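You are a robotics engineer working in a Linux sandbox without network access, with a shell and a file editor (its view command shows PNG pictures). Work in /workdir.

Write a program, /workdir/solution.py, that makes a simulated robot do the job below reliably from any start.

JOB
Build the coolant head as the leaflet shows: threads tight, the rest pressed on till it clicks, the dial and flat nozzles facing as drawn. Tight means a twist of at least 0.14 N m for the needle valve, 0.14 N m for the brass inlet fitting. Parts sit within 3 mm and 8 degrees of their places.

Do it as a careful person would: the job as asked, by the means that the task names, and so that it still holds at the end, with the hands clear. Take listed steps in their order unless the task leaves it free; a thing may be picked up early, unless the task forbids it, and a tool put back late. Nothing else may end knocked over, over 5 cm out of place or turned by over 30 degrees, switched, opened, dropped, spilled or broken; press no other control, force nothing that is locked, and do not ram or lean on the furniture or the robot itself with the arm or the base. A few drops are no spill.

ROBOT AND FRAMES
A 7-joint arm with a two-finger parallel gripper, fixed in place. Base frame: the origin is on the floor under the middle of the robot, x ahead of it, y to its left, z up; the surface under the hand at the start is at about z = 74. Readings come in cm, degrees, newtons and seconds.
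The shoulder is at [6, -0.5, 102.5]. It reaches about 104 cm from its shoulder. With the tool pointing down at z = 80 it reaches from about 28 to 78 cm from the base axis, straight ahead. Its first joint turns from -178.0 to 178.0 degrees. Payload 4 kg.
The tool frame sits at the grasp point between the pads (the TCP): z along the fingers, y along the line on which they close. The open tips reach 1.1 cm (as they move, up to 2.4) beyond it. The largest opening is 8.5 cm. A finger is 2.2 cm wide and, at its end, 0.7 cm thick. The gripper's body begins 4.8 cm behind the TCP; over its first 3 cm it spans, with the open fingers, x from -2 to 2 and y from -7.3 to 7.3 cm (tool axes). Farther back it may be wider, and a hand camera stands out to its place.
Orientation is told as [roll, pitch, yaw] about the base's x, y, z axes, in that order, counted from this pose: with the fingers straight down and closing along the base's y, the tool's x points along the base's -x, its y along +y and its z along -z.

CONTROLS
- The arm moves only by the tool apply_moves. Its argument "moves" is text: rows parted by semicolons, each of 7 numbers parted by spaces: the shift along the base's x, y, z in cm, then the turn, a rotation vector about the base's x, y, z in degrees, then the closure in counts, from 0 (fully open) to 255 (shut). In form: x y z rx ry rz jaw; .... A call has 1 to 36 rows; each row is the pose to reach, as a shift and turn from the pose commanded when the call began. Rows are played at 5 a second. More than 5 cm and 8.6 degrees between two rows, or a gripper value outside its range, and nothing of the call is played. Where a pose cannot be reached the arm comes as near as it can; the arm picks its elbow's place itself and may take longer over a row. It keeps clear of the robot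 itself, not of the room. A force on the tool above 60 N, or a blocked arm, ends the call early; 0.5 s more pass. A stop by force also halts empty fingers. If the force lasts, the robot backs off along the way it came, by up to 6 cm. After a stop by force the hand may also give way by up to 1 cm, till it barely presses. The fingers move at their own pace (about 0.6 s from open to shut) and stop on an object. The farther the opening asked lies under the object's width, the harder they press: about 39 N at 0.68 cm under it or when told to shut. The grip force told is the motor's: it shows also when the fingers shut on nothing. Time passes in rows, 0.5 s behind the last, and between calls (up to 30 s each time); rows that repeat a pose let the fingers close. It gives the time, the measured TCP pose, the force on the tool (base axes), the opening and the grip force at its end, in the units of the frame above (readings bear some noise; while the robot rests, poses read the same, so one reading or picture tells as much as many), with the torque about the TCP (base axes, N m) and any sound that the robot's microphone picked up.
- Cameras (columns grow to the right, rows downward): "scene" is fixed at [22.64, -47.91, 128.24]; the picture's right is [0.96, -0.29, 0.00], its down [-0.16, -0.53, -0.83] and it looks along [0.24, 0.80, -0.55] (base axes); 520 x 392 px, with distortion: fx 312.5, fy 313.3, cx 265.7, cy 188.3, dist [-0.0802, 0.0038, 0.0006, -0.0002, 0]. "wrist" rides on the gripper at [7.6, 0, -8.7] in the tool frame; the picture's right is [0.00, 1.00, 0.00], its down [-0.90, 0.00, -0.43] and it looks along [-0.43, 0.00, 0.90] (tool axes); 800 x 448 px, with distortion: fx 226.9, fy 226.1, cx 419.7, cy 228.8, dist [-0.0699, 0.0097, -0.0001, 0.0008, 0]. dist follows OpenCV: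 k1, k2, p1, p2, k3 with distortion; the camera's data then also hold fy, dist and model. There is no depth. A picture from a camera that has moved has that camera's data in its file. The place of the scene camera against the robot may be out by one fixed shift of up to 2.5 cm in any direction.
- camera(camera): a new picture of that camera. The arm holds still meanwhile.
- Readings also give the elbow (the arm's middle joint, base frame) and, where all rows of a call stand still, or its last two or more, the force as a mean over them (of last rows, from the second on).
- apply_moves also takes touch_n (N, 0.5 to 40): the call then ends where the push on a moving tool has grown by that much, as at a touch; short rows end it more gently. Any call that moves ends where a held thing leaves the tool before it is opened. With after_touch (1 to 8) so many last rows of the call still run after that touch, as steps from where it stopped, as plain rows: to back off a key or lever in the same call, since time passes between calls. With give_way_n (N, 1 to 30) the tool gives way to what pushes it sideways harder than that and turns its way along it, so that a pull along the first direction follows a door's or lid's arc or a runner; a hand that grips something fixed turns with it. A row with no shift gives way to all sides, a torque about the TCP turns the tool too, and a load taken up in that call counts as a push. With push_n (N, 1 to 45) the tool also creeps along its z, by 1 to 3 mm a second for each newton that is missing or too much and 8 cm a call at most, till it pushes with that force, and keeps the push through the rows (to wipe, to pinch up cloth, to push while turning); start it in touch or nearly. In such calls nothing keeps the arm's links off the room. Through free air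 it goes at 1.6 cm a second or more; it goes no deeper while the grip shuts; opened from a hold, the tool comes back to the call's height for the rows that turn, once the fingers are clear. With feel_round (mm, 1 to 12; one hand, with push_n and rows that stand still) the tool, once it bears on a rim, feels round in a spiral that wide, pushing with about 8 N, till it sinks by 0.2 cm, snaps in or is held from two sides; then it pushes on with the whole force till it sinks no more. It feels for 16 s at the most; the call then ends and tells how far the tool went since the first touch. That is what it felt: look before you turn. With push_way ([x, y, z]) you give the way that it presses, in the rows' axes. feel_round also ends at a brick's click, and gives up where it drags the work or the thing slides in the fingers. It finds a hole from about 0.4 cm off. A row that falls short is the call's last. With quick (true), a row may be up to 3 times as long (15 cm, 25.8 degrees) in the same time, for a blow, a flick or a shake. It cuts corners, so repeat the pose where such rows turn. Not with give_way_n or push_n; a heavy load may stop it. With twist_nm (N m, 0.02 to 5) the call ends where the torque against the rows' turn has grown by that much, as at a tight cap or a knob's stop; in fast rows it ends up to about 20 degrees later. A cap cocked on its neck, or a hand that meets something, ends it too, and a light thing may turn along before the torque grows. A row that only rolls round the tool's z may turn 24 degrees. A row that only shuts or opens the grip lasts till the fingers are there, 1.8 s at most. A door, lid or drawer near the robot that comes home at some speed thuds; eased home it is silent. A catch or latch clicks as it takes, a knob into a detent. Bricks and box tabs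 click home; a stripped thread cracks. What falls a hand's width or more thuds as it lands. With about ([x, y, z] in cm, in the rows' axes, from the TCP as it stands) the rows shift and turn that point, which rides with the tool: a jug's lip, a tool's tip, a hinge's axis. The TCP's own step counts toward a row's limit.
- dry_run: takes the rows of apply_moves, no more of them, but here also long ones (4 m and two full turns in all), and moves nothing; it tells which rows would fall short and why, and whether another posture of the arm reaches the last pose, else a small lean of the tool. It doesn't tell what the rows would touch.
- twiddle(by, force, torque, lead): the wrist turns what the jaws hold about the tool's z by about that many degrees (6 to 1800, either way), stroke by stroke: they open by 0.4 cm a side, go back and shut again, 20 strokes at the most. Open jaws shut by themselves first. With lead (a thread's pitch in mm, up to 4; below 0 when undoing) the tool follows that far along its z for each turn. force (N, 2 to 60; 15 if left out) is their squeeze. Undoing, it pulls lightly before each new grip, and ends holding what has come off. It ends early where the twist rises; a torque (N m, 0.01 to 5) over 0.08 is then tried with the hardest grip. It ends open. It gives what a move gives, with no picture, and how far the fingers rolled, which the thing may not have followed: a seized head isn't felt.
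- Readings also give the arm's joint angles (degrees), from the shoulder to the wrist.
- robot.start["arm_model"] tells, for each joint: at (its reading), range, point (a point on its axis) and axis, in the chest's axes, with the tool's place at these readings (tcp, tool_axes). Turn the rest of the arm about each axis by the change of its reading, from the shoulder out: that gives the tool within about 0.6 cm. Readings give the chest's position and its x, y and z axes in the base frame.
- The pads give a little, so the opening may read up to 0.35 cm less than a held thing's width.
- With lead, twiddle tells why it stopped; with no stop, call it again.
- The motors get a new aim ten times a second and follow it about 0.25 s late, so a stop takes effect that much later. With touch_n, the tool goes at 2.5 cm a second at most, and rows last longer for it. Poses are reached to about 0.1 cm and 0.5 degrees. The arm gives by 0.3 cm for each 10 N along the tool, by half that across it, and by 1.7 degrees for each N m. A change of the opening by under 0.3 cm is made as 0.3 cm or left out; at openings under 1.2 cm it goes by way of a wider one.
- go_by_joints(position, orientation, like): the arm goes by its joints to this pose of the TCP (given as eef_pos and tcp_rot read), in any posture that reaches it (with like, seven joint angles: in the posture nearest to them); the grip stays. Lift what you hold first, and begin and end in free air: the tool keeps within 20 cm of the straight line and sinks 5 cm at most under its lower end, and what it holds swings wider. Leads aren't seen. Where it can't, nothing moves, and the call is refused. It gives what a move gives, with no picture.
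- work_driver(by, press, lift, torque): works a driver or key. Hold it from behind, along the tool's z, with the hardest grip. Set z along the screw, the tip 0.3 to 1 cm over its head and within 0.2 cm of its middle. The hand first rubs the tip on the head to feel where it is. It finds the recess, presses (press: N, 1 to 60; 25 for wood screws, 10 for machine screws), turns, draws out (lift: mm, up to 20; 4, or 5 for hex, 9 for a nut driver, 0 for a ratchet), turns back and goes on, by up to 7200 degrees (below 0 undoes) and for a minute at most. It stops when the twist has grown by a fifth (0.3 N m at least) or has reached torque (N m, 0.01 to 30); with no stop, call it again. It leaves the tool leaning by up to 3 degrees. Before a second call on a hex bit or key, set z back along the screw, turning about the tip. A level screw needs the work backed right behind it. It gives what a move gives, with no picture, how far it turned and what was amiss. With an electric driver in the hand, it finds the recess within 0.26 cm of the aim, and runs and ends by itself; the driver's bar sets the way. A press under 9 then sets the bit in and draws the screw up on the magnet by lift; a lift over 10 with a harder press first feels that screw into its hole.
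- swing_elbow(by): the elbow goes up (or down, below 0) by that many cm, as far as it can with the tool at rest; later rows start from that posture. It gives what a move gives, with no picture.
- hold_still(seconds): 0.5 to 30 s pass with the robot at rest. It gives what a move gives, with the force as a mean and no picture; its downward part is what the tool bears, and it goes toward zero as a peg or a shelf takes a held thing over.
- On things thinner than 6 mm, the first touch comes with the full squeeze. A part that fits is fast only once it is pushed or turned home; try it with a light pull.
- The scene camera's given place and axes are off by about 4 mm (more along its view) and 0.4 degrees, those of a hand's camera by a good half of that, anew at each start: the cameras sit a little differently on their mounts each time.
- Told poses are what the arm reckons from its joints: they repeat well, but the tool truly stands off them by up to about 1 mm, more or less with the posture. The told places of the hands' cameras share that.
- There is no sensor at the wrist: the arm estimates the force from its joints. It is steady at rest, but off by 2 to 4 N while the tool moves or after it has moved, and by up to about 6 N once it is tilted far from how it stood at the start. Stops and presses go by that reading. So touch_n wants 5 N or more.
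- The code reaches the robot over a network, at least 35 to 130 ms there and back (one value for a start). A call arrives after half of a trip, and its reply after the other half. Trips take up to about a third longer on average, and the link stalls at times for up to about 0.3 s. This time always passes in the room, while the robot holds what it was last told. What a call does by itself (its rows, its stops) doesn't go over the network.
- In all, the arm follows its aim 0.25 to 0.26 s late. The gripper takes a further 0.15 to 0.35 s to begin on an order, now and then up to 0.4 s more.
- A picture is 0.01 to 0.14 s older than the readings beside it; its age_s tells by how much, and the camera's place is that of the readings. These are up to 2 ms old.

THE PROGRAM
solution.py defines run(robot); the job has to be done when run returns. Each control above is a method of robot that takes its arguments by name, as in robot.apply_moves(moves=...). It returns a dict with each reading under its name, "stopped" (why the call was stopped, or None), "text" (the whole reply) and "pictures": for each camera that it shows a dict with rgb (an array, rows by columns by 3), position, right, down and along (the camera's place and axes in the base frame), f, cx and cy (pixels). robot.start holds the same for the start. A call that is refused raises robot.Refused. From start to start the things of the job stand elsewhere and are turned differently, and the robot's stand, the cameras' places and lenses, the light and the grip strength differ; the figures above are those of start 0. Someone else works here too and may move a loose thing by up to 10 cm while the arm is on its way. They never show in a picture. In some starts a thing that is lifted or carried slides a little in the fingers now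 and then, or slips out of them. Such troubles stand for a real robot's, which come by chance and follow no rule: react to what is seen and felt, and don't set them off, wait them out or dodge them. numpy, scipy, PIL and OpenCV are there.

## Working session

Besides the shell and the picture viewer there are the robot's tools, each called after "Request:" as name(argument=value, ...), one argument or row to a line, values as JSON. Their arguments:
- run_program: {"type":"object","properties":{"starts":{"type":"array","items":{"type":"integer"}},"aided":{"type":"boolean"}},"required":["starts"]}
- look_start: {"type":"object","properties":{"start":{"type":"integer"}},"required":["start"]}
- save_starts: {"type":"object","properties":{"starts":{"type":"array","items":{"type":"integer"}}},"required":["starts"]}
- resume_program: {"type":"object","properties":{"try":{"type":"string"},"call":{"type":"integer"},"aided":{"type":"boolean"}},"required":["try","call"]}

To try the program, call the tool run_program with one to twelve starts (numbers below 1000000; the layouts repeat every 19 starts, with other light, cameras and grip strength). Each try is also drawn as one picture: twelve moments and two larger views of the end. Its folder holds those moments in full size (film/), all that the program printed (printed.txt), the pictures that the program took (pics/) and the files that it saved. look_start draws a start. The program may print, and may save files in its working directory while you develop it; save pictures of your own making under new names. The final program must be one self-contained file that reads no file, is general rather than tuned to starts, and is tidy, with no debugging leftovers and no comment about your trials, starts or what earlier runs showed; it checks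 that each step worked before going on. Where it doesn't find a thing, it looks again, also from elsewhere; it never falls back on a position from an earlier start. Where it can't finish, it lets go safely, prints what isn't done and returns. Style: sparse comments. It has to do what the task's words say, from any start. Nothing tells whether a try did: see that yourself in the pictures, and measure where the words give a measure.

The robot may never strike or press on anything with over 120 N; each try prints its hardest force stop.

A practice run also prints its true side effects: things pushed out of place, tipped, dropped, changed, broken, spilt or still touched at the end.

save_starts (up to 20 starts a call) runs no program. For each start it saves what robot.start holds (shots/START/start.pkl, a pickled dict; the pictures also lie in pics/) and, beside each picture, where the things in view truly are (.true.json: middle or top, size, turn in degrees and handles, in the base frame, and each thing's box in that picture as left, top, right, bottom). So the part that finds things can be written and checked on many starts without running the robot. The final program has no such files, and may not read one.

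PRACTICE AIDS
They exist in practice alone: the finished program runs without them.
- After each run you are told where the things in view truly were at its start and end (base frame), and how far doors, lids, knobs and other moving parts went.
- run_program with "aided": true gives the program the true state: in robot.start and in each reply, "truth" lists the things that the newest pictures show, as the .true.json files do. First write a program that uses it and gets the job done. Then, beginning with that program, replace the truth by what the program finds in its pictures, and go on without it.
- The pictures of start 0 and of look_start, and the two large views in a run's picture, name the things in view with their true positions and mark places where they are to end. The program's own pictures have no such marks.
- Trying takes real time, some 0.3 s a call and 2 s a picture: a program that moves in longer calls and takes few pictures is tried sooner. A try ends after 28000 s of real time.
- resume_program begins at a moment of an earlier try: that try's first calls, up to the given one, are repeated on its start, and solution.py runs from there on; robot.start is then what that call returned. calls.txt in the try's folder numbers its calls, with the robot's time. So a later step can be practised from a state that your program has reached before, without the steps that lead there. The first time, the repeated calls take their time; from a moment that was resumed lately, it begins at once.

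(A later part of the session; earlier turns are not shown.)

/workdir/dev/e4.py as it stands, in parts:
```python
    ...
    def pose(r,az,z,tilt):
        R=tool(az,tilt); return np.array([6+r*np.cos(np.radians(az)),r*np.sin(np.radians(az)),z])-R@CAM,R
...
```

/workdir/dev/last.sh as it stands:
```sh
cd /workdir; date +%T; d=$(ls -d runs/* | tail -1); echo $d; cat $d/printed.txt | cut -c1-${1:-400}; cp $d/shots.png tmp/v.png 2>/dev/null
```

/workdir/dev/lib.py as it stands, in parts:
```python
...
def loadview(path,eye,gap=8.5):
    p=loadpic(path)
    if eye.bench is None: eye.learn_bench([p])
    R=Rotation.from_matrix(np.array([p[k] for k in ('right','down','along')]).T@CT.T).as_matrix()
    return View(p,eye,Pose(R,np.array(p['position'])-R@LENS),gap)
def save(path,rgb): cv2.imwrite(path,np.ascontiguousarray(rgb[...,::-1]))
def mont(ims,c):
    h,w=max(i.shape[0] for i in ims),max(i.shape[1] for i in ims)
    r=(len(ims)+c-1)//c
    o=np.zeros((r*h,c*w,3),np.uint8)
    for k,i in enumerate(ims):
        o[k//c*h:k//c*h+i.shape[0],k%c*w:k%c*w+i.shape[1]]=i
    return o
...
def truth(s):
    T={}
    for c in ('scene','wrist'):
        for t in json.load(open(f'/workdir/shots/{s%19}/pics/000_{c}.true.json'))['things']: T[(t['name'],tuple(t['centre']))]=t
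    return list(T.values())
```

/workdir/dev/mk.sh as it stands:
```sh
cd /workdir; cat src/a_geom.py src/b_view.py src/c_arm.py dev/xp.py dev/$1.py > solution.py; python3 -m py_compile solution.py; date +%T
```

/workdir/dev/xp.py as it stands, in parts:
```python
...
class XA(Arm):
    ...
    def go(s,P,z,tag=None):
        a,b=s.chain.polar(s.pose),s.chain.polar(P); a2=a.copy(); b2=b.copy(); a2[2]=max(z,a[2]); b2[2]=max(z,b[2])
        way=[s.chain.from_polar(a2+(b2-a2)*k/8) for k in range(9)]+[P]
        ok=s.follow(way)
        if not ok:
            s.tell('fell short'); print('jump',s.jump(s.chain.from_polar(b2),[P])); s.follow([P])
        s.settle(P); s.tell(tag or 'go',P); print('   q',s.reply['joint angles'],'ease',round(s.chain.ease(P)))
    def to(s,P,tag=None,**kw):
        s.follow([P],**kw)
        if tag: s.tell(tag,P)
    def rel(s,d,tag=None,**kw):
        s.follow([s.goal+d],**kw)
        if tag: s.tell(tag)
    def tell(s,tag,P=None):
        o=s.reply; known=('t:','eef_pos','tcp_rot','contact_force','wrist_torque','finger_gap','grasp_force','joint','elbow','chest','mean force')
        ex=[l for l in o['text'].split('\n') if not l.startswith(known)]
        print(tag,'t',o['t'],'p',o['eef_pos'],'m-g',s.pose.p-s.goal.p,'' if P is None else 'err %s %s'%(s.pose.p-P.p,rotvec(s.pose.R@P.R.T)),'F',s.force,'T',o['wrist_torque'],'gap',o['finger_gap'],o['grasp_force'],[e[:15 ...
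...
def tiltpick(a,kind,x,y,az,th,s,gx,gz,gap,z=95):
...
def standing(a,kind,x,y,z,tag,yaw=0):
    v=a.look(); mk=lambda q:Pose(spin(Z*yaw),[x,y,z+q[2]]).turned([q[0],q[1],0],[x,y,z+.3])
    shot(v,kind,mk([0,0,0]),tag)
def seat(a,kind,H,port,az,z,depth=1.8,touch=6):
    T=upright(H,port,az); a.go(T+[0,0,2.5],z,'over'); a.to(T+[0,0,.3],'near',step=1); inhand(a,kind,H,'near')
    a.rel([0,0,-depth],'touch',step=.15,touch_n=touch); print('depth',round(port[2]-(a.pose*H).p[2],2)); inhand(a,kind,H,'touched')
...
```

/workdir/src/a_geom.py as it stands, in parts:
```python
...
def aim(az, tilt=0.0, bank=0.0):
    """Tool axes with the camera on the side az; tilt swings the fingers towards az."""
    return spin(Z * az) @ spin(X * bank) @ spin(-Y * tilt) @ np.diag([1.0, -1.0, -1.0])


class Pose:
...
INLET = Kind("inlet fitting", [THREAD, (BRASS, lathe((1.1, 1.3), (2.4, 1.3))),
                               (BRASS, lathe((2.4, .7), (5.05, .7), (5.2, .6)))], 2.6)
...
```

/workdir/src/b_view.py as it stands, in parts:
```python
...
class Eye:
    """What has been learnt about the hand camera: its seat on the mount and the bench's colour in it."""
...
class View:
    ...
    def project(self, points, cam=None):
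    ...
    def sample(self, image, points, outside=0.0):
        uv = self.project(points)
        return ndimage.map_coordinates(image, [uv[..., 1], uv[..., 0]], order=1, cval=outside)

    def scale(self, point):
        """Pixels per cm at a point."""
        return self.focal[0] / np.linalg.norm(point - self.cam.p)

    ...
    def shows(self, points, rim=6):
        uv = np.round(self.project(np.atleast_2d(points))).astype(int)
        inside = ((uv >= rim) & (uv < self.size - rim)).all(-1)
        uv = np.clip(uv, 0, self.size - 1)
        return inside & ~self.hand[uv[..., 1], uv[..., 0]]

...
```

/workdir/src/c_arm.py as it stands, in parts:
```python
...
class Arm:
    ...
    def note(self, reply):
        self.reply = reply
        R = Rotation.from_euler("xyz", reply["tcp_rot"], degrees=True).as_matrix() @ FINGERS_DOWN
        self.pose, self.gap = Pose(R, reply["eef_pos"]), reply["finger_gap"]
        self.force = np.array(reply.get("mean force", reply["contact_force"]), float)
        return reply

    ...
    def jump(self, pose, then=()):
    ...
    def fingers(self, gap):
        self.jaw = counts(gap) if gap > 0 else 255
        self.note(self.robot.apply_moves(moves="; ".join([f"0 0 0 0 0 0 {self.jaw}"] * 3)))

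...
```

View /workdir/tmp/v.png

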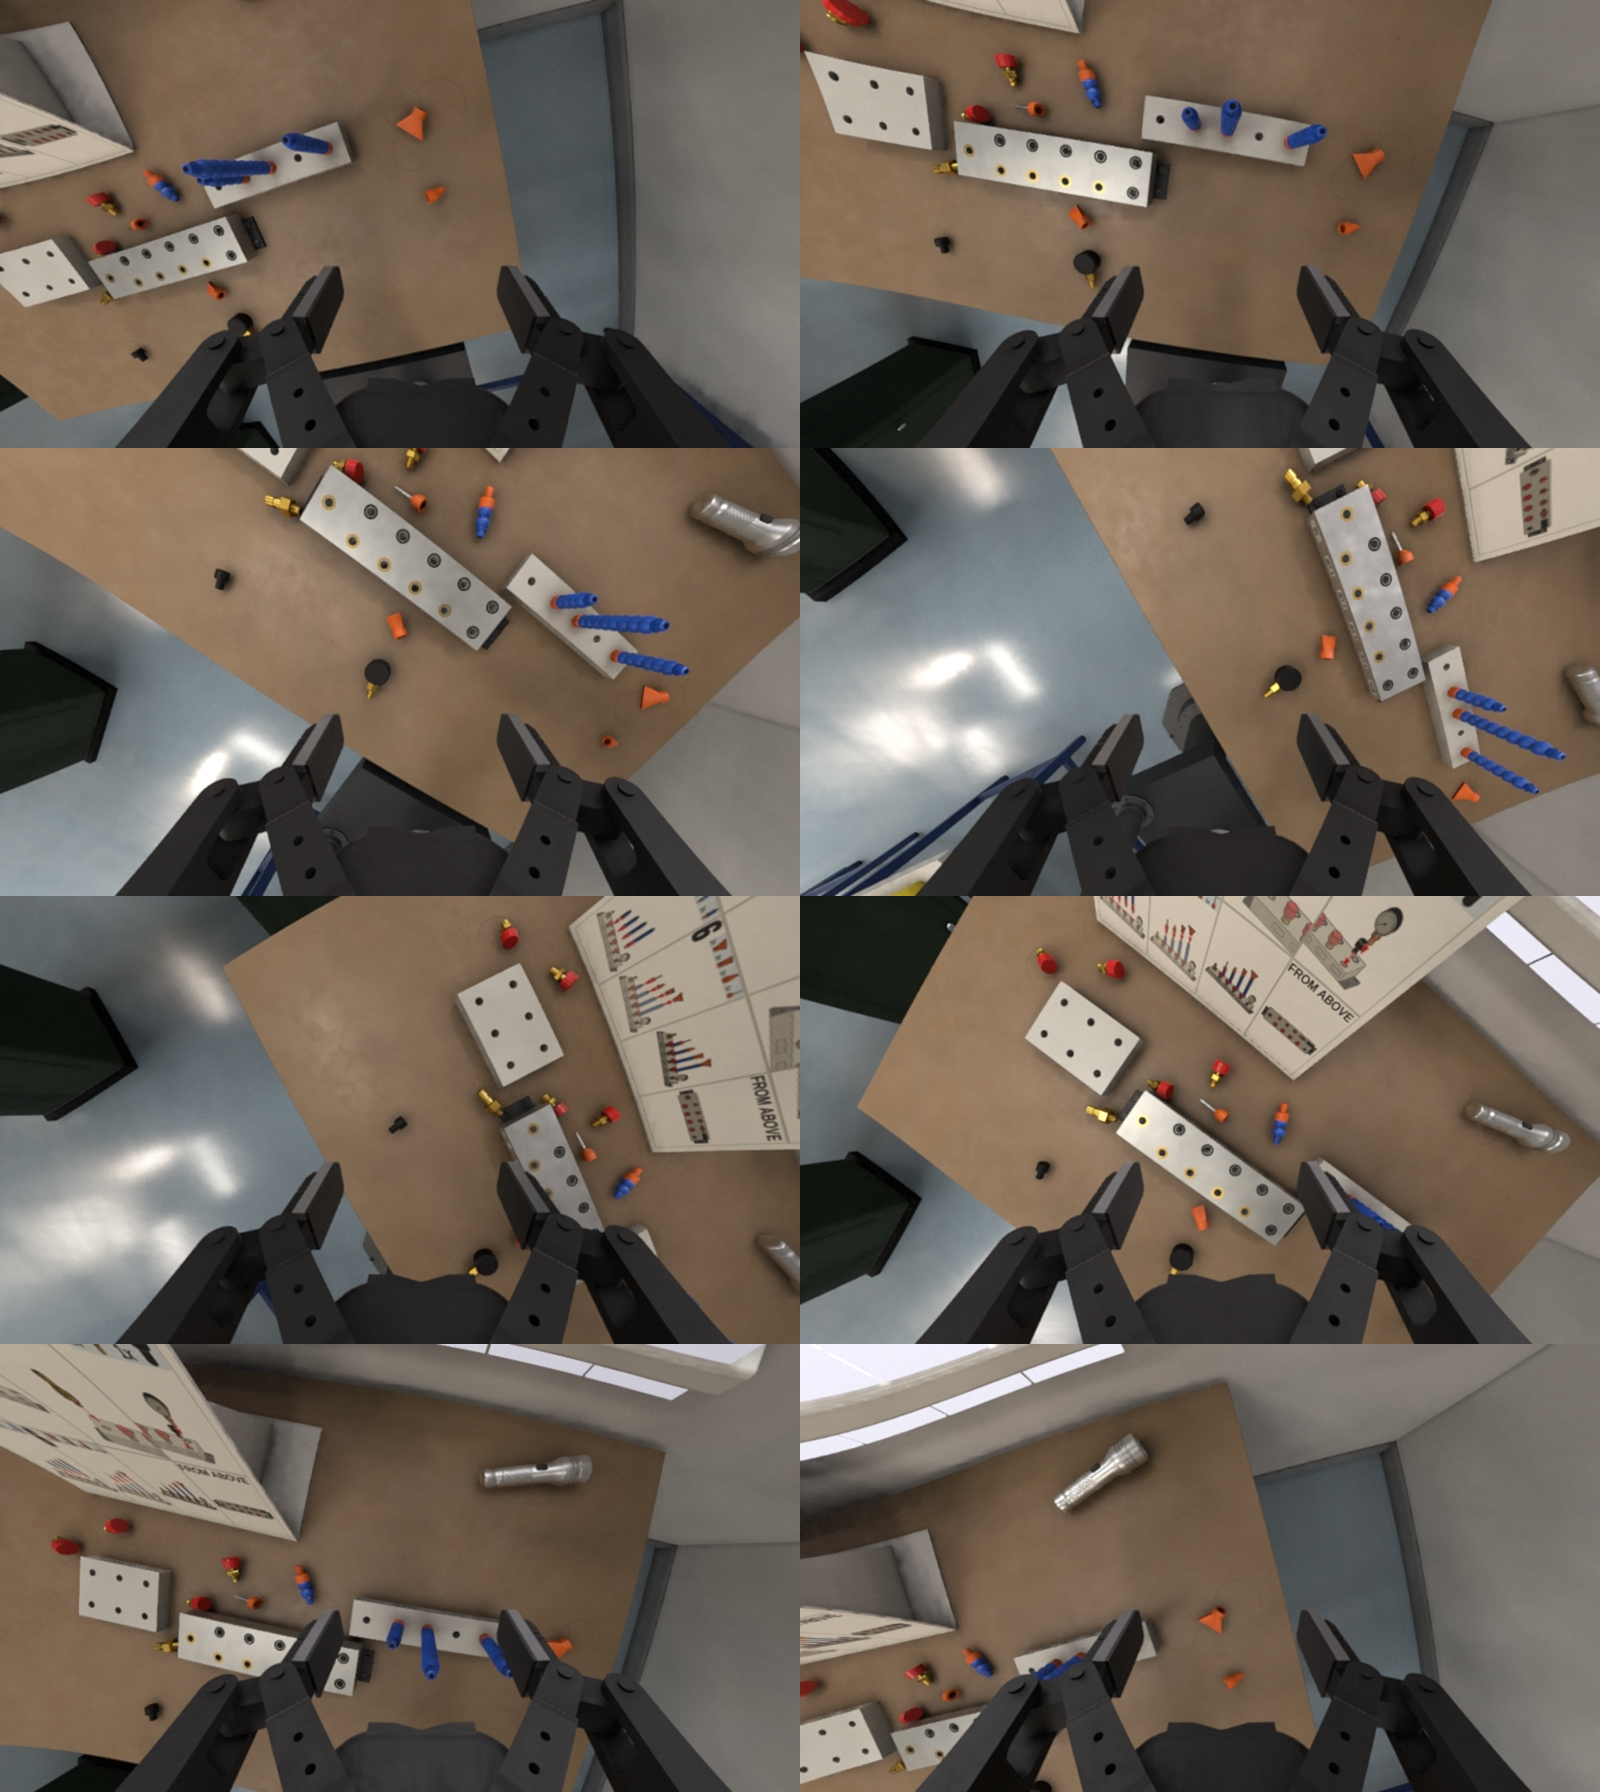

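```bash
cd /workdir && cat > dev/e8.py <<'E'
def touchtop(a,xy,z):
    a.jaw=255; a.go(Pose(aim(20),[xy[0],xy[1],z+2.4+1.2]),88,'probe'); a.rel([0,0,-2],step=.12,touch_n=5); print('TOP',a.pose.p[2]-2.4,a.force); a.rel([0,0,2],step=1)
def run(robot):
    a=XA(robot)
    a.jump(Pose(aim(20),[54,20,95]))
    touchtop(a,(56.5,25.4),77.5)
    H=tiltpick(a,INLET,69.69,36.83,-152,45,4.2,-.3,1.7,3.4,z=92)
    port=np.array([56.54,33.5,77.5])
    seat(a,INLET,H,port,135,88)
    a.fingers(2.8); a.tell('open'); standing(a,INLET,*port[:2],76.7,'released')
    a.rel([0,0,5],step=1)
    R=aim(30); a.jump(Pose(R,port+[0,0,10])); standing(a,INLET,*port[:2],76.7,'above')
    G=Pose(R,port+[0,0,4.7]); a.to(G,'around',step=1)
    a.note(robot.twiddle(by=1800,force=15,torque=0.2,lead=1.5)); a.goal=a.pose; a.tell('twiddle'); print(a.reply['joint angles']); standing(a,INLET,*port[:2],76.3,'turned')
    a.rel([0,0,4],step=1); touchtop(a,port,81.5)
    a.fingers(3.8); a.to(Pose(R,port+[0,0,2.8]),'hex',step=1)
    for tq in (.2,.3,.45,.6,.8,1.1):
        a.note(robot.twiddle(by=200,force=15,torque=tq,lead=1.5)); a.goal=a.pose; a.tell('twiddle %s'%tq)
    standing(a,INLET,*port[:2],76.3,'turned')
E
sh dev/mk.sh e8
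```

```text
17:03:46
```

Request:
run_program(
  starts=[0],
)

```text
start 0: the program ran to its end; ended at 175 s after 37 calls; force stops 0; side effects: none; picture: runs/013_start0/film.png
truly, at the start (base frame, cm): needle valve middle [46.4, 34.4, 75.1], turned -153.0 degrees; needle valve middle [49.1, 22.6, 75.1], turned -143.0 degrees; needle valve middle [67.4, 28.3, 75.1], turned -86.0 degrees; needle valve middle [67.1, 20.2, 75.1], turned 118.0 degrees; brass inlet fitting middle [69.7, 36.9, 75.2], turned -151.0 degrees; black stopper middle [65.8, 13.6, 75.0], turned 24.0 degrees; pressure gauge middle [43.0, 16.0, 75.1], turned 87.0 degrees; stub coolant hose middle [53.4, -13.3, 75.0], turned -111.0 degrees; short coolant hose middle [68.3, -1.6, 79.6], turned -90.0 degrees; medium coolant hose middle [68.4, -16.0, 81.1], turned -90.0 degrees; long coolant hose middle [68.4, -6.4, 82.5], turned -90.0 degrees; needle nozzle middle [62.0, -25.1, 74.7], turned 77.0 degrees; round nozzle middle [45.1, 1.6, 74.9], turned -97.0 degrees; flat nozzle middle [42.3, -8.6, 74.8], turned -61.0 degrees; fan nozzle middle [68.9, -23.3, 74.8], turned -7.0 degrees; hose block middle [68.4, -6.4, 75.2], turned -90.0 degrees
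truly, at the end (base frame, cm): needle valve middle [46.4, 34.4, 75.1], turned -153.0 degrees; needle valve middle [49.1, 22.6, 75.1], turned -143.0 degrees; needle valve middle [67.4, 28.3, 75.1], turned -86.0 degrees; needle valve middle [67.1, 20.2, 75.1], turned 118.0 degrees; brass inlet fitting middle [56.5, 33.5, 78.8], turned 19.0 degrees; black stopper middle [65.8, 13.6, 75.0], turned 24.0 degrees; pressure gauge middle [43.0, 16.0, 75.1], turned 87.0 degrees; stub coolant hose middle [53.4, -13.3, 75.0], turned -111.0 degrees; short coolant hose middle [68.3, -1.6, 79.6], turned -90.0 degrees; medium coolant hose middle [68.4, -16.0, 81.1], turned -90.0 degrees; long coolant hose middle [68.4, -6.4, 82.5], turned -90.0 degrees; needle nozzle middle [62.0, -25.1, 74.7], turned 77.0 degrees; round nozzle middle [45.1, 1.6, 74.9], turned -97.0 degrees; flat nozzle middle [42.3, -8.6, 74.8], turned -61.0 degrees; fan nozzle middle [68.9, -23.3, 74.8], turned -7.0 degrees; valve block middle [61.0, 49.5, 75.2], turned -90.0 degrees
-2.4] T [0.16, 0.11, -0.12] gap 1.48 39.1 
over t 31.0 p [55.48, 34.5, 85.21] m-g [-0.08 -0.01  0.  ] err [-0.08 -0.01  0.  ] [-0.19  0.04  0.04] F [ 0.8 -0.9 -0.3] T [0.46, -0.08, 0.04] gap 1.48 38.7 
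   q [59.5, 56.6, 7.8, 69.8, 40.9, 69.0, 60.1] ease 45
near t 32.2 p [55.57, 34.49, 82.98] m-g [ 0.01 -0.02 -0.03] err [ 0.01 -0.02 -0.03] [-0.26 -0.03  0.04] F [ 1.2 -1.6  0.6] T [0.68, -0.06, 0.23] gap 1.48 38.6 
touch t 34.2 p [55.59, 34.52, 82.63] m-g [0. 0. 0.]  F [ 1.5 -1.9  1.7] T [0.55, 0.09, 0.35] gap 1.48 38.5 ["stopped in row 6: the force on the tool changed by as much as was asked; the commanded pose now lies on the row's line, as far along as the tool got"]
depth 0.07
open t 35.9 p [55.59, 34.52, 82.63] m-g [0. 0. 0.]  F [ 1.22 -1.78  1.73] T [0.57, 0.13, 0.35] gap 2.77 0.1 
around t 44.0 p [56.59, 34.15, 83.93] m-g [0.05 0.65 1.73] err [0.05 0.65 1.73] [ 1.22 -0.1   0.41] F [-2.2  3.6 24. ] T [0.39, 0.38, -0.02] gap 2.89 4.1 
twiddle t 46.5 p [56.4, 33.8, 84.32] m-g [0. 0. 0.]  F [2.32 0.83 4.31] T [-0.02, 0.16, 0.13] gap 0.0 31.1 ['fingers rolled: 0.0', 'strokes: 0', 'stopped: the jaws are shut, and hold nothing']
[33.1, 50.7, 0.1, 65.5, -1.5, 64.0, -2.6]
probe t 50.6 p [56.51, 33.49, 85.12] m-g [-0.03 -0.01  0.02] err [-0.03 -0.01  0.02] [-0.06 -0.13  0.1 ] F [0.3 0.4 1. ] T [0.04, 0.07, 0.01] gap 0.0 31.6 
   q [34.8, 49.8, 2.9, 65.7, -2.3, 64.4, -11.9] ease 52
TOP 81.94 [1.1 0.7 1.9]
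hex t 58.0 p [56.47, 33.51, 80.28] m-g [-0.07  0.01 -0.02] err [-0.07  0.01 -0.02] [-0.41  0.11 -0.3 ] F [ 0.4 -0.2  1.3] T [0.05, 0.0, 0.32] gap 3.8 0.1 
twiddle 0.2 t 77.8 p [56.46, 33.5, 80.3] m-g [0. 0. 0.]  F [-0.64  0.19  0.17] T [0.16, -0.15, -0.03] gap 4.1 0.1 ['fingers rolled: 200.0', 'strokes: 3']
twiddle 0.3 t 97.2 p [56.55, 33.59, 80.35] m-g [0. 0. 0.]  F [-0.62 -0.02  0.29] T [0.13, 0.02, 0.17] gap 4.1 0.0 ['fingers rolled: 200.0', 'strokes: 3']
twiddle 0.45 t 116.7 p [56.45, 33.52, 80.31] m-g [0. 0. 0.]  F [-0.02 -0.27  1.9 ] T [0.32, 0.07, 0.08] gap 4.1 0.0 ['fingers rolled: 200.0', 'strokes: 3']
twiddle 0.6 t 136.1 p [56.49, 33.5, 80.23] m-g [0. 0. 0.]  F [0.36 0.68 1.17] T [0.01, 0.0, 0.11] gap 4.1 0.2 ['fingers rolled: 200.0', 'strokes: 3']
twiddle 0.8 t 156.1 p [56.51, 33.47, 80.19] m-g [0. 0. 0.]  F [-0.45  1.2   0.98] T [-0.17, 0.08, 0.16] gap 4.1 0.0 ['fingers rolled: 200.0', 'strokes: 3']
twiddle 1.1 t 175.2 p [56.46, 33.5, 80.06] m-g [0. 0. 0.]  F [0.76 0.88 0.21] T [0.02, 0.11, 0.11] gap 4.07 0.1 ['fingers rolled: 200.0', 'strokes: 2']
```

```bash
sh /workdir/dev/last.sh 400 | head -26
```

```text
17:06:06
runs/013_start0
probe t 11.0 p [56.45, 25.41, 81.05] m-g [-0.05  0.01 -0.05] err [-0.05  0.01 -0.05] [-0.09 -0.03  0.  ] F [0.4 0.4 1.3] T [0.21, 0.07, 0.11] gap 0.0 31.0 
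   q [26.1, 47.9, -1.0, 78.5, 1.0, 53.6, -7.4] ease 63
TOP 77.39 [ 1.1 -0.3  2.6]
hover t 19.2 p [67.46, 35.64, 80.34] m-g [0.06 0.03 0.07] err [0.06 0.03 0.07] [0.23 0.01 0.01] F [ 0.3 -0.2 -0.2] T [0.23, 0.03, -0.11] gap 3.38 0.0 
   q [34.3, 50.9, 5.4, 97.6, 4.6, -13.5, -9.6] ease 44
located inlet fitting [  69.7    36.83 -150.84] 4.6
tip height 0.29999999999999716
down t 21.6 p [67.45, 35.54, 76.75] m-g [ 0.01 -0.03 -0.02] err [ 0.01 -0.03 -0.02] [0.19 0.1  0.05] F [ 1.4  0.1 -0.3] T [0.05, 0.16, -0.11] gap 3.38 0.2 
shut t 23.2 p [67.44, 35.53, 76.74] m-g [ 0.   -0.04 -0.03]  F [ 1.37 -0.03 -0.3 ] T [0.04, 0.16, -0.11] gap 1.48 38.9 
lift t 24.8 p [67.43, 35.48, 81.77] m-g [-0.01 -0.09 -0.  ]  F [ 1.1  0.1 -2.4] T [0.16, 0.11, -0.12] gap 1.48 39.1 
over t 31.0 p [55.48, 34.5, 85.21] m-g [-0.08 -0.01  0.  ] err [-0.08 -0.01  0.  ] [-0.19  0.04  0.04] F [ 0.8 -0.9 -0.3] T [0.46, -0.08, 0.04] gap 1.48 38.7 
   q [59.5, 56.6, 7.8, 69.8, 40.9, 69.0, 60.1] ease 45
near t 32.2 p [55.57, 34.49, 82.98] m-g [ 0.01 -0.02 -0.03] err [ 0.01 -0.02 -0.03] [-0.26 -0.03  0.04] F [ 1.2 -1.6  0.6] T [0.68, -0.06, 0.23] gap 1.48 38.6 
touch t 34.2 p [55.59, 34.52, 82.63] m-g [0. 0. 0.]  F [ 1.5 -1.9  1.7] T [0.55, 0.09, 0.35] gap 1.48 38.5 ["stopped in row 6: the force on the tool changed by as much as was asked; the commanded pose now lies on the row's line, as far along as the tool got"]
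depth 0.07
open t 35.9 p [55.59, 34.52, 82.63] m-g [0. 0. 0.]  F [ 1.22 -1.78  1.73] T [0.57, 0.13, 0.35] gap 2.77 0.1 
around t 44.0 p [56.59, 34.15, 83.93] m-g [0.05 0.65 1.73] err [0.05 0.65 1.73] [ 1.22 -0.1   0.41] F [-2.2  3.6 24. ] T [0.39, 0.38, -0.02] gap 2.89 4.1 
twiddle t 46.5 p [56.4, 33.8, 84.32] m-g [0. 0. 0.]  F [2.32 0.83 4.31] T [-0.02, 0.16, 0.13] gap 0.0 31.1 ['fingers rolled: 0.0', 'strokes: 0', 'stopped: the jaws are shut, and hold nothing']
[33.1, 50.7, 0.1, 65.5, -1.5, 64.0, -2.6]
probe t 50.6 p [56.51, 33.49, 85.12] m-g [-0.03 -0.01  0.02] err [-0.03 -0.01  0.02] [-0.06 -0.13  0.1 ] F [0.3 0.4 1. ] T [0.04, 0.07, 0.01] gap 0.0 31.6 
   q [34.8, 49.8, 2.9, 65.7, -2.3, 64.4, -11.9] ease 52
TOP 81.94 [1.1 0.7 1.9]
hex t 58.0 p [56.47, 33.51, 80.28] m-g [-0.07  0.01 -0.02] err [-0.07  0.01 -0.02] [-0.41  0.11 -0.3 ] F [ 0.4 -0.2  1.3] T [0.05, 0.0, 0.32] gap 3.8 0.1 
twiddle 0.2 t 77.8 p [56.46, 33.5, 80.3] m-g [0. 0. 0.]  F [-0.64  0.19  0.17] T [0.16, -0.15, -0.03] gap 4.1 0.1 ['fingers rolled: 200.0', 'strokes: 3']
```

View /workdir/tmp/v.png

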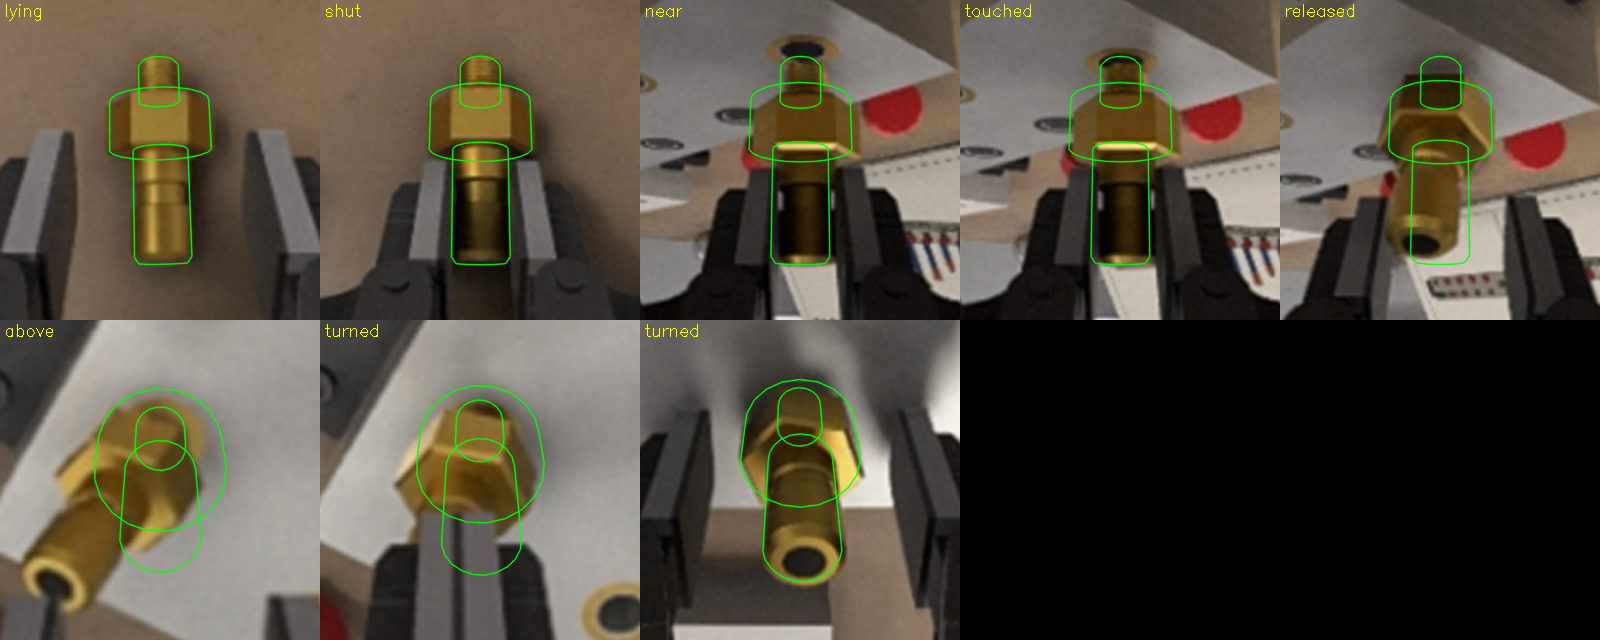

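```bash
cd /workdir && tail -4 runs/013_start0/calls.txt | cut -c1-200; cat > solution.py <<'E'
def run(robot):
    print(list(robot.start.keys()))
    for tq in (.2,.3,.45,.6,.8,1.1):
        o=robot.twiddle(by=400,force=15,torque=tq,lead=1.5)
        print(tq,o['t'],o['eef_pos'],o['wrist_torque'],o['joint angles'][6],[l for l in o['text'].split('\n') if l.startswith(('fingers','strokes','stopped','heard'))],[k for k in o if 'roll' in k or 'heard' in k or 'stroke' in k])
E
```

```text
34 136.1 s twiddle
35 156.1 s twiddle
36 175.2 s twiddle
37 175.3 s camera
```

Request:
resume_program(
  try="013_start0",
  call=37,
)

```text
start 0: the program ran to its end; ended at 335 s after 6 calls; force stops 0; side effects: none; picture: runs/014_start0/film.png
truly, at the start (base frame, cm): needle valve middle [46.4, 34.4, 75.1], turned -153.0 degrees; needle valve middle [49.1, 22.6, 75.1], turned -143.0 degrees; needle valve middle [67.4, 28.3, 75.1], turned -86.0 degrees; needle valve middle [67.1, 20.2, 75.1], turned 118.0 degrees; brass inlet fitting middle [69.7, 36.9, 75.2], turned -151.0 degrees; black stopper middle [65.8, 13.6, 75.0], turned 24.0 degrees; pressure gauge middle [43.0, 16.0, 75.1], turned 87.0 degrees; stub coolant hose middle [53.4, -13.3, 75.0], turned -111.0 degrees; short coolant hose middle [68.3, -1.6, 79.6], turned -90.0 degrees; medium coolant hose middle [68.4, -16.0, 81.1], turned -90.0 degrees; long coolant hose middle [68.4, -6.4, 82.5], turned -90.0 degrees; needle nozzle middle [62.0, -25.1, 74.7], turned 77.0 degrees; round nozzle middle [45.1, 1.6, 74.9], turned -97.0 degrees; flat nozzle middle [42.3, -8.6, 74.8], turned -61.0 degrees; fan nozzle middle [68.9, -23.3, 74.8], turned -7.0 degrees; hose block middle [68.4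, -6.4, 75.2], turned -90.0 degrees
truly, at the end (base frame, cm): needle valve middle [46.4, 34.4, 75.1], turned -153.0 degrees; needle valve middle [49.1, 22.6, 75.1], turned -143.0 degrees; needle valve middle [67.4, 28.3, 75.1], turned -86.0 degrees; needle valve middle [67.1, 20.2, 75.1], turned 118.0 degrees; brass inlet fitting middle [56.5, 33.5, 78.8], turned -37.0 degrees; black stopper middle [65.8, 13.6, 75.0], turned 24.0 degrees; pressure gauge middle [43.0, 16.0, 75.1], turned 87.0 degrees; stub coolant hose middle [53.4, -13.3, 75.0], turned -111.0 degrees; short coolant hose middle [68.3, -1.6, 79.6], turned -90.0 degrees; medium coolant hose middle [68.4, -16.0, 81.1], turned -90.0 degrees; long coolant hose middle [68.4, -6.4, 82.5], turned -90.0 degrees; needle nozzle middle [62.0, -25.1, 74.7], turned 77.0 degrees; round nozzle middle [45.1, 1.6, 74.9], turned -97.0 degrees; flat nozzle middle [42.3, -8.6, 74.8], turned -61.0 degrees; fan nozzle middle [68.9, -23.3, 74.8], turned -7.0 degrees; valve block middle [61.0, 49.5, 75.2], turned -90.0 degrees
['stopped', 'text', 't', 'eef_pos', 'tcp_rot', 'contact_force', 'wrist_torque', 'finger_gap', 'grasp_force', 'joint angles', 'elbow', 'chest position', 'chest axes', 'taken', 'pictures', 'arm_model']
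0.2 189.2 [56.46, 33.52, 80.04] [-0.02, 0.15, 0.05] -100.7 ['fingers rolled: 41.0', 'strokes: 2', 'stopped: the twist at the wrist rose to the torque asked for'] ['fingers rolled', 'strokes']
0.3 200.7 [56.45, 33.55, 80.05] [0.25, 0.12, -0.05] -101.6 ['fingers rolled: 1.0', 'strokes: 2', 'stopped: the twist at the wrist rose to the torque asked for'] ['fingers rolled', 'strokes']
0.45 212.6 [56.46, 33.61, 80.06] [-0.01, 0.05, 0.14] -102.9 ['fingers rolled: 1.0', 'strokes: 2', 'stopped: the twist at the wrist rose to the torque asked for'] ['fingers rolled', 'strokes']
0.6 227.4 [56.44, 33.58, 80.08] [0.2, -0.04, 0.01] -92.3 ['fingers rolled: 42.0', 'strokes: 2', 'stopped: the twist at the wrist rose to the torque asked for'] ['fingers rolled', 'strokes']
0.8 279.7 [56.49, 33.46, 80.03] [0.07, -0.04, 0.09] 60.7 ['fingers rolled: 340.0', 'strokes: 4', 'stopped: the twist at the wrist rose to the torque asked for'] ['fingers rolled', 'strokes']
1.1 335.0 [56.52, 33.45, 79.95] [0.1, 0.38, 0.18] 107.6 ['fingers rolled: 299.0', 'strokes: 5', 'stopped: it turns too hard, or the strokes slip, at about 1.00 N m'] ['fingers rolled', 'strokes']
```

```bash
cd /workdir && cat > tmp/t2.py <<'E'
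exec(open('dev/lib.py').read())
ims=[]
for name in ('pressure gauge','black stopper'):
  for s in (1,2,3,5,6,9,10,13,16):
    eye=Eye(); V=[loadview(f[:-4],eye) for f in sorted(glob.glob(f'runs/006_start{s}/pics/0*_wrist.png'))]
    t=[t for t in truth(s) if t['name']==name][0]; c=np.array(t['centre'])
    V=[v for v in V if v.shows(c)[0]]; v=min(V,key=lambda v:np.linalg.norm(v.cam.p-c))
    uv=v.project(c); k=176/(9*v.scale(c))
    ims.append(cv2.warpAffine(v.rgb,np.array([[k,0,88-k*uv[0]],[0,k,88-k*uv[1]]]),(176,176),flags=cv2.INTER_CUBIC))
save('tmp/v.png',mont(ims,9))
print(truth(0)[0])
import collections
D=collections.defaultdict(list)
for s in range(19):
    for t in {(t['name'],tuple(np.round(t['centre']))):t for t in truth(s)}.values(): D[t['name']].append((round(t.get('tilt',-1)),round(t['centre'][2],1)))
for k,v in D.items(): print(k,collections.Counter(v).most_common())
E
python3 tmp/t2.py
```

```text
{'name': 'needle valve', 'centre': [46.4, 34.4, 75.1], 'size': [2.6, 2.6, 4.2], 'yaw': -153.0, 'tilt': 76, 'foot_top_z': [73.1, 77.1], 'box': [655, 179, 674, 201]}
needle valve [((76, 75.1), 65), ((74, 75.1), 9), ((90, 75.3), 2)]
brass inlet fitting [((90, 75.2), 18), ((100, 75.2), 1)]
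black stopper [((90, 75.0), 19)]
pressure gauge [((90, 75.1), 19)]
stub coolant hose [((91, 75.0), 19)]
short coolant hose [((0, 79.6), 19)]
medium coolant hose [((0, 81.1), 19)]
long coolant hose [((0, 82.5), 19)]
needle nozzle [((102, 74.7), 18), ((101, 74.7), 1)]
round nozzle [((106, 74.9), 19)]
flat nozzle [((106, 74.8), 19)]
fan nozzle [((106, 74.8), 19)]
hose block [((0, 75.2), 10)]
valve block [((0, 75.2), 6)]
```

View /workdir/tmp/v.png

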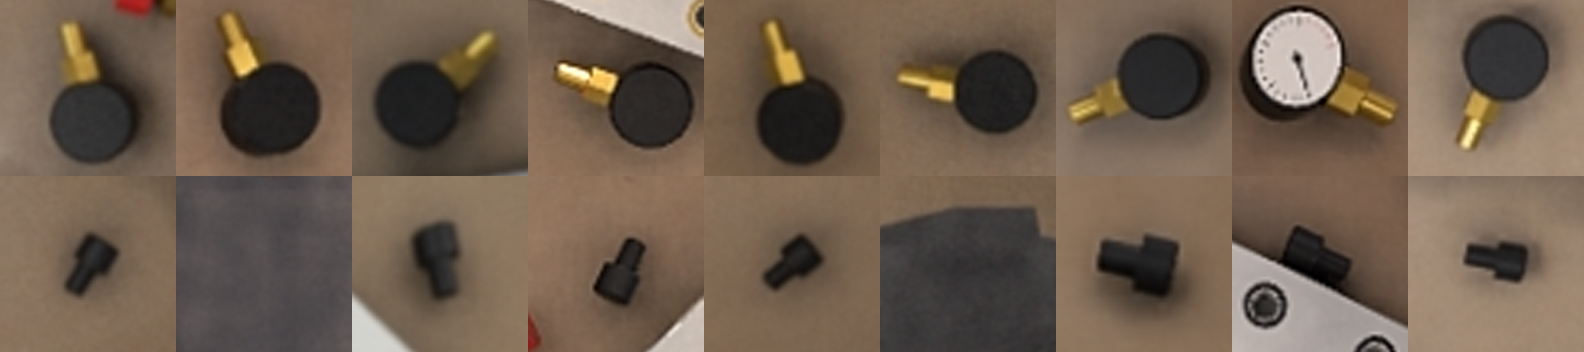

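```bash
cd /workdir && python3 - <<'E'
exec(open('dev/lib.py').read())
for t in {t['name']:t for t in truth(0)+truth(2)}.values(): print(t['name'],t['size'],t['foot_top_z'])
# flange ortho
eye=Eye(); eye.shift=np.array([-.024,-.125,-.472]); eye.turn=np.array([.067,-.189,.188])
V=[loadview(f[:-4],eye) for f in sorted(glob.glob('runs/005_start0/pics/0*_wrist.png'))]
ims=[]
for c in ([56.54,37.0,74.5],[56.54,3.0,74.5]):
    c=np.array(c); W=sorted([v for v in V if v.shows(c)[0]],key=lambda v:np.linalg.norm((v.cam.p-c)[:2]))[:4]
    s=np.arange(-5,5,.025); g=c+np.stack(np.meshgrid(s,s,[0.]),-1)[:,:,0]
    for v in W:
        im=np.stack([v.sample(v.rgb[...,k].astype(np.float32),g) for k in range(3)],-1); im=(255*(im/255)**.6).astype(np.uint8)
        im[::40,::4]=(0,255,0); im[::4,::40]=(0,255,0); ims.append(im); print(v.cam.p-c)
save('tmp/v.png',mont(ims,4))
E
```

```text
needle valve [2.6, 2.6, 4.2] [73.1, 77.1]
brass inlet fitting [2.4, 2.8, 5.2] [74.0, 76.4]
black stopper [2.0, 2.0, 3.1] [74.0, 76.0]
pressure gauge [4.2, 2.2, 7.1] [74.0, 76.2]
stub coolant hose [2.1, 2.1, 6.8] [73.9, 76.2]
short coolant hose [2.1, 2.1, 9.7] [74.8, 84.5]
medium coolant hose [2.1, 2.1, 12.6] [74.8, 87.4]
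long coolant hose [2.1, 2.1, 15.5] [74.8, 90.3]
needle nozzle [2.1, 2.1, 5.2] [73.2, 76.3]
round nozzle [2.1, 2.1, 3.3] [73.4, 76.3]
flat nozzle [2.5, 2.1, 3.8] [73.3, 76.3]
fan nozzle [4.8, 2.1, 3.8] [73.3, 76.3]
hose block [25.0, 6.0, 2.4] [74.0, 76.4]
valve block [16.0, 11.0, 2.4] [74.0, 76.4]
[ 5.81 11.18 17.9 ]
[13.79 -0.9  17.94]
[  0.73 -16.82  19.03]
[ -1.26 -16.98  34.05]
[-8.94 -2.96 25.63]
[-1.26 17.02 34.05]
[ 0.73 17.18 19.03]
[ 3.5  17.07 21.01]
```

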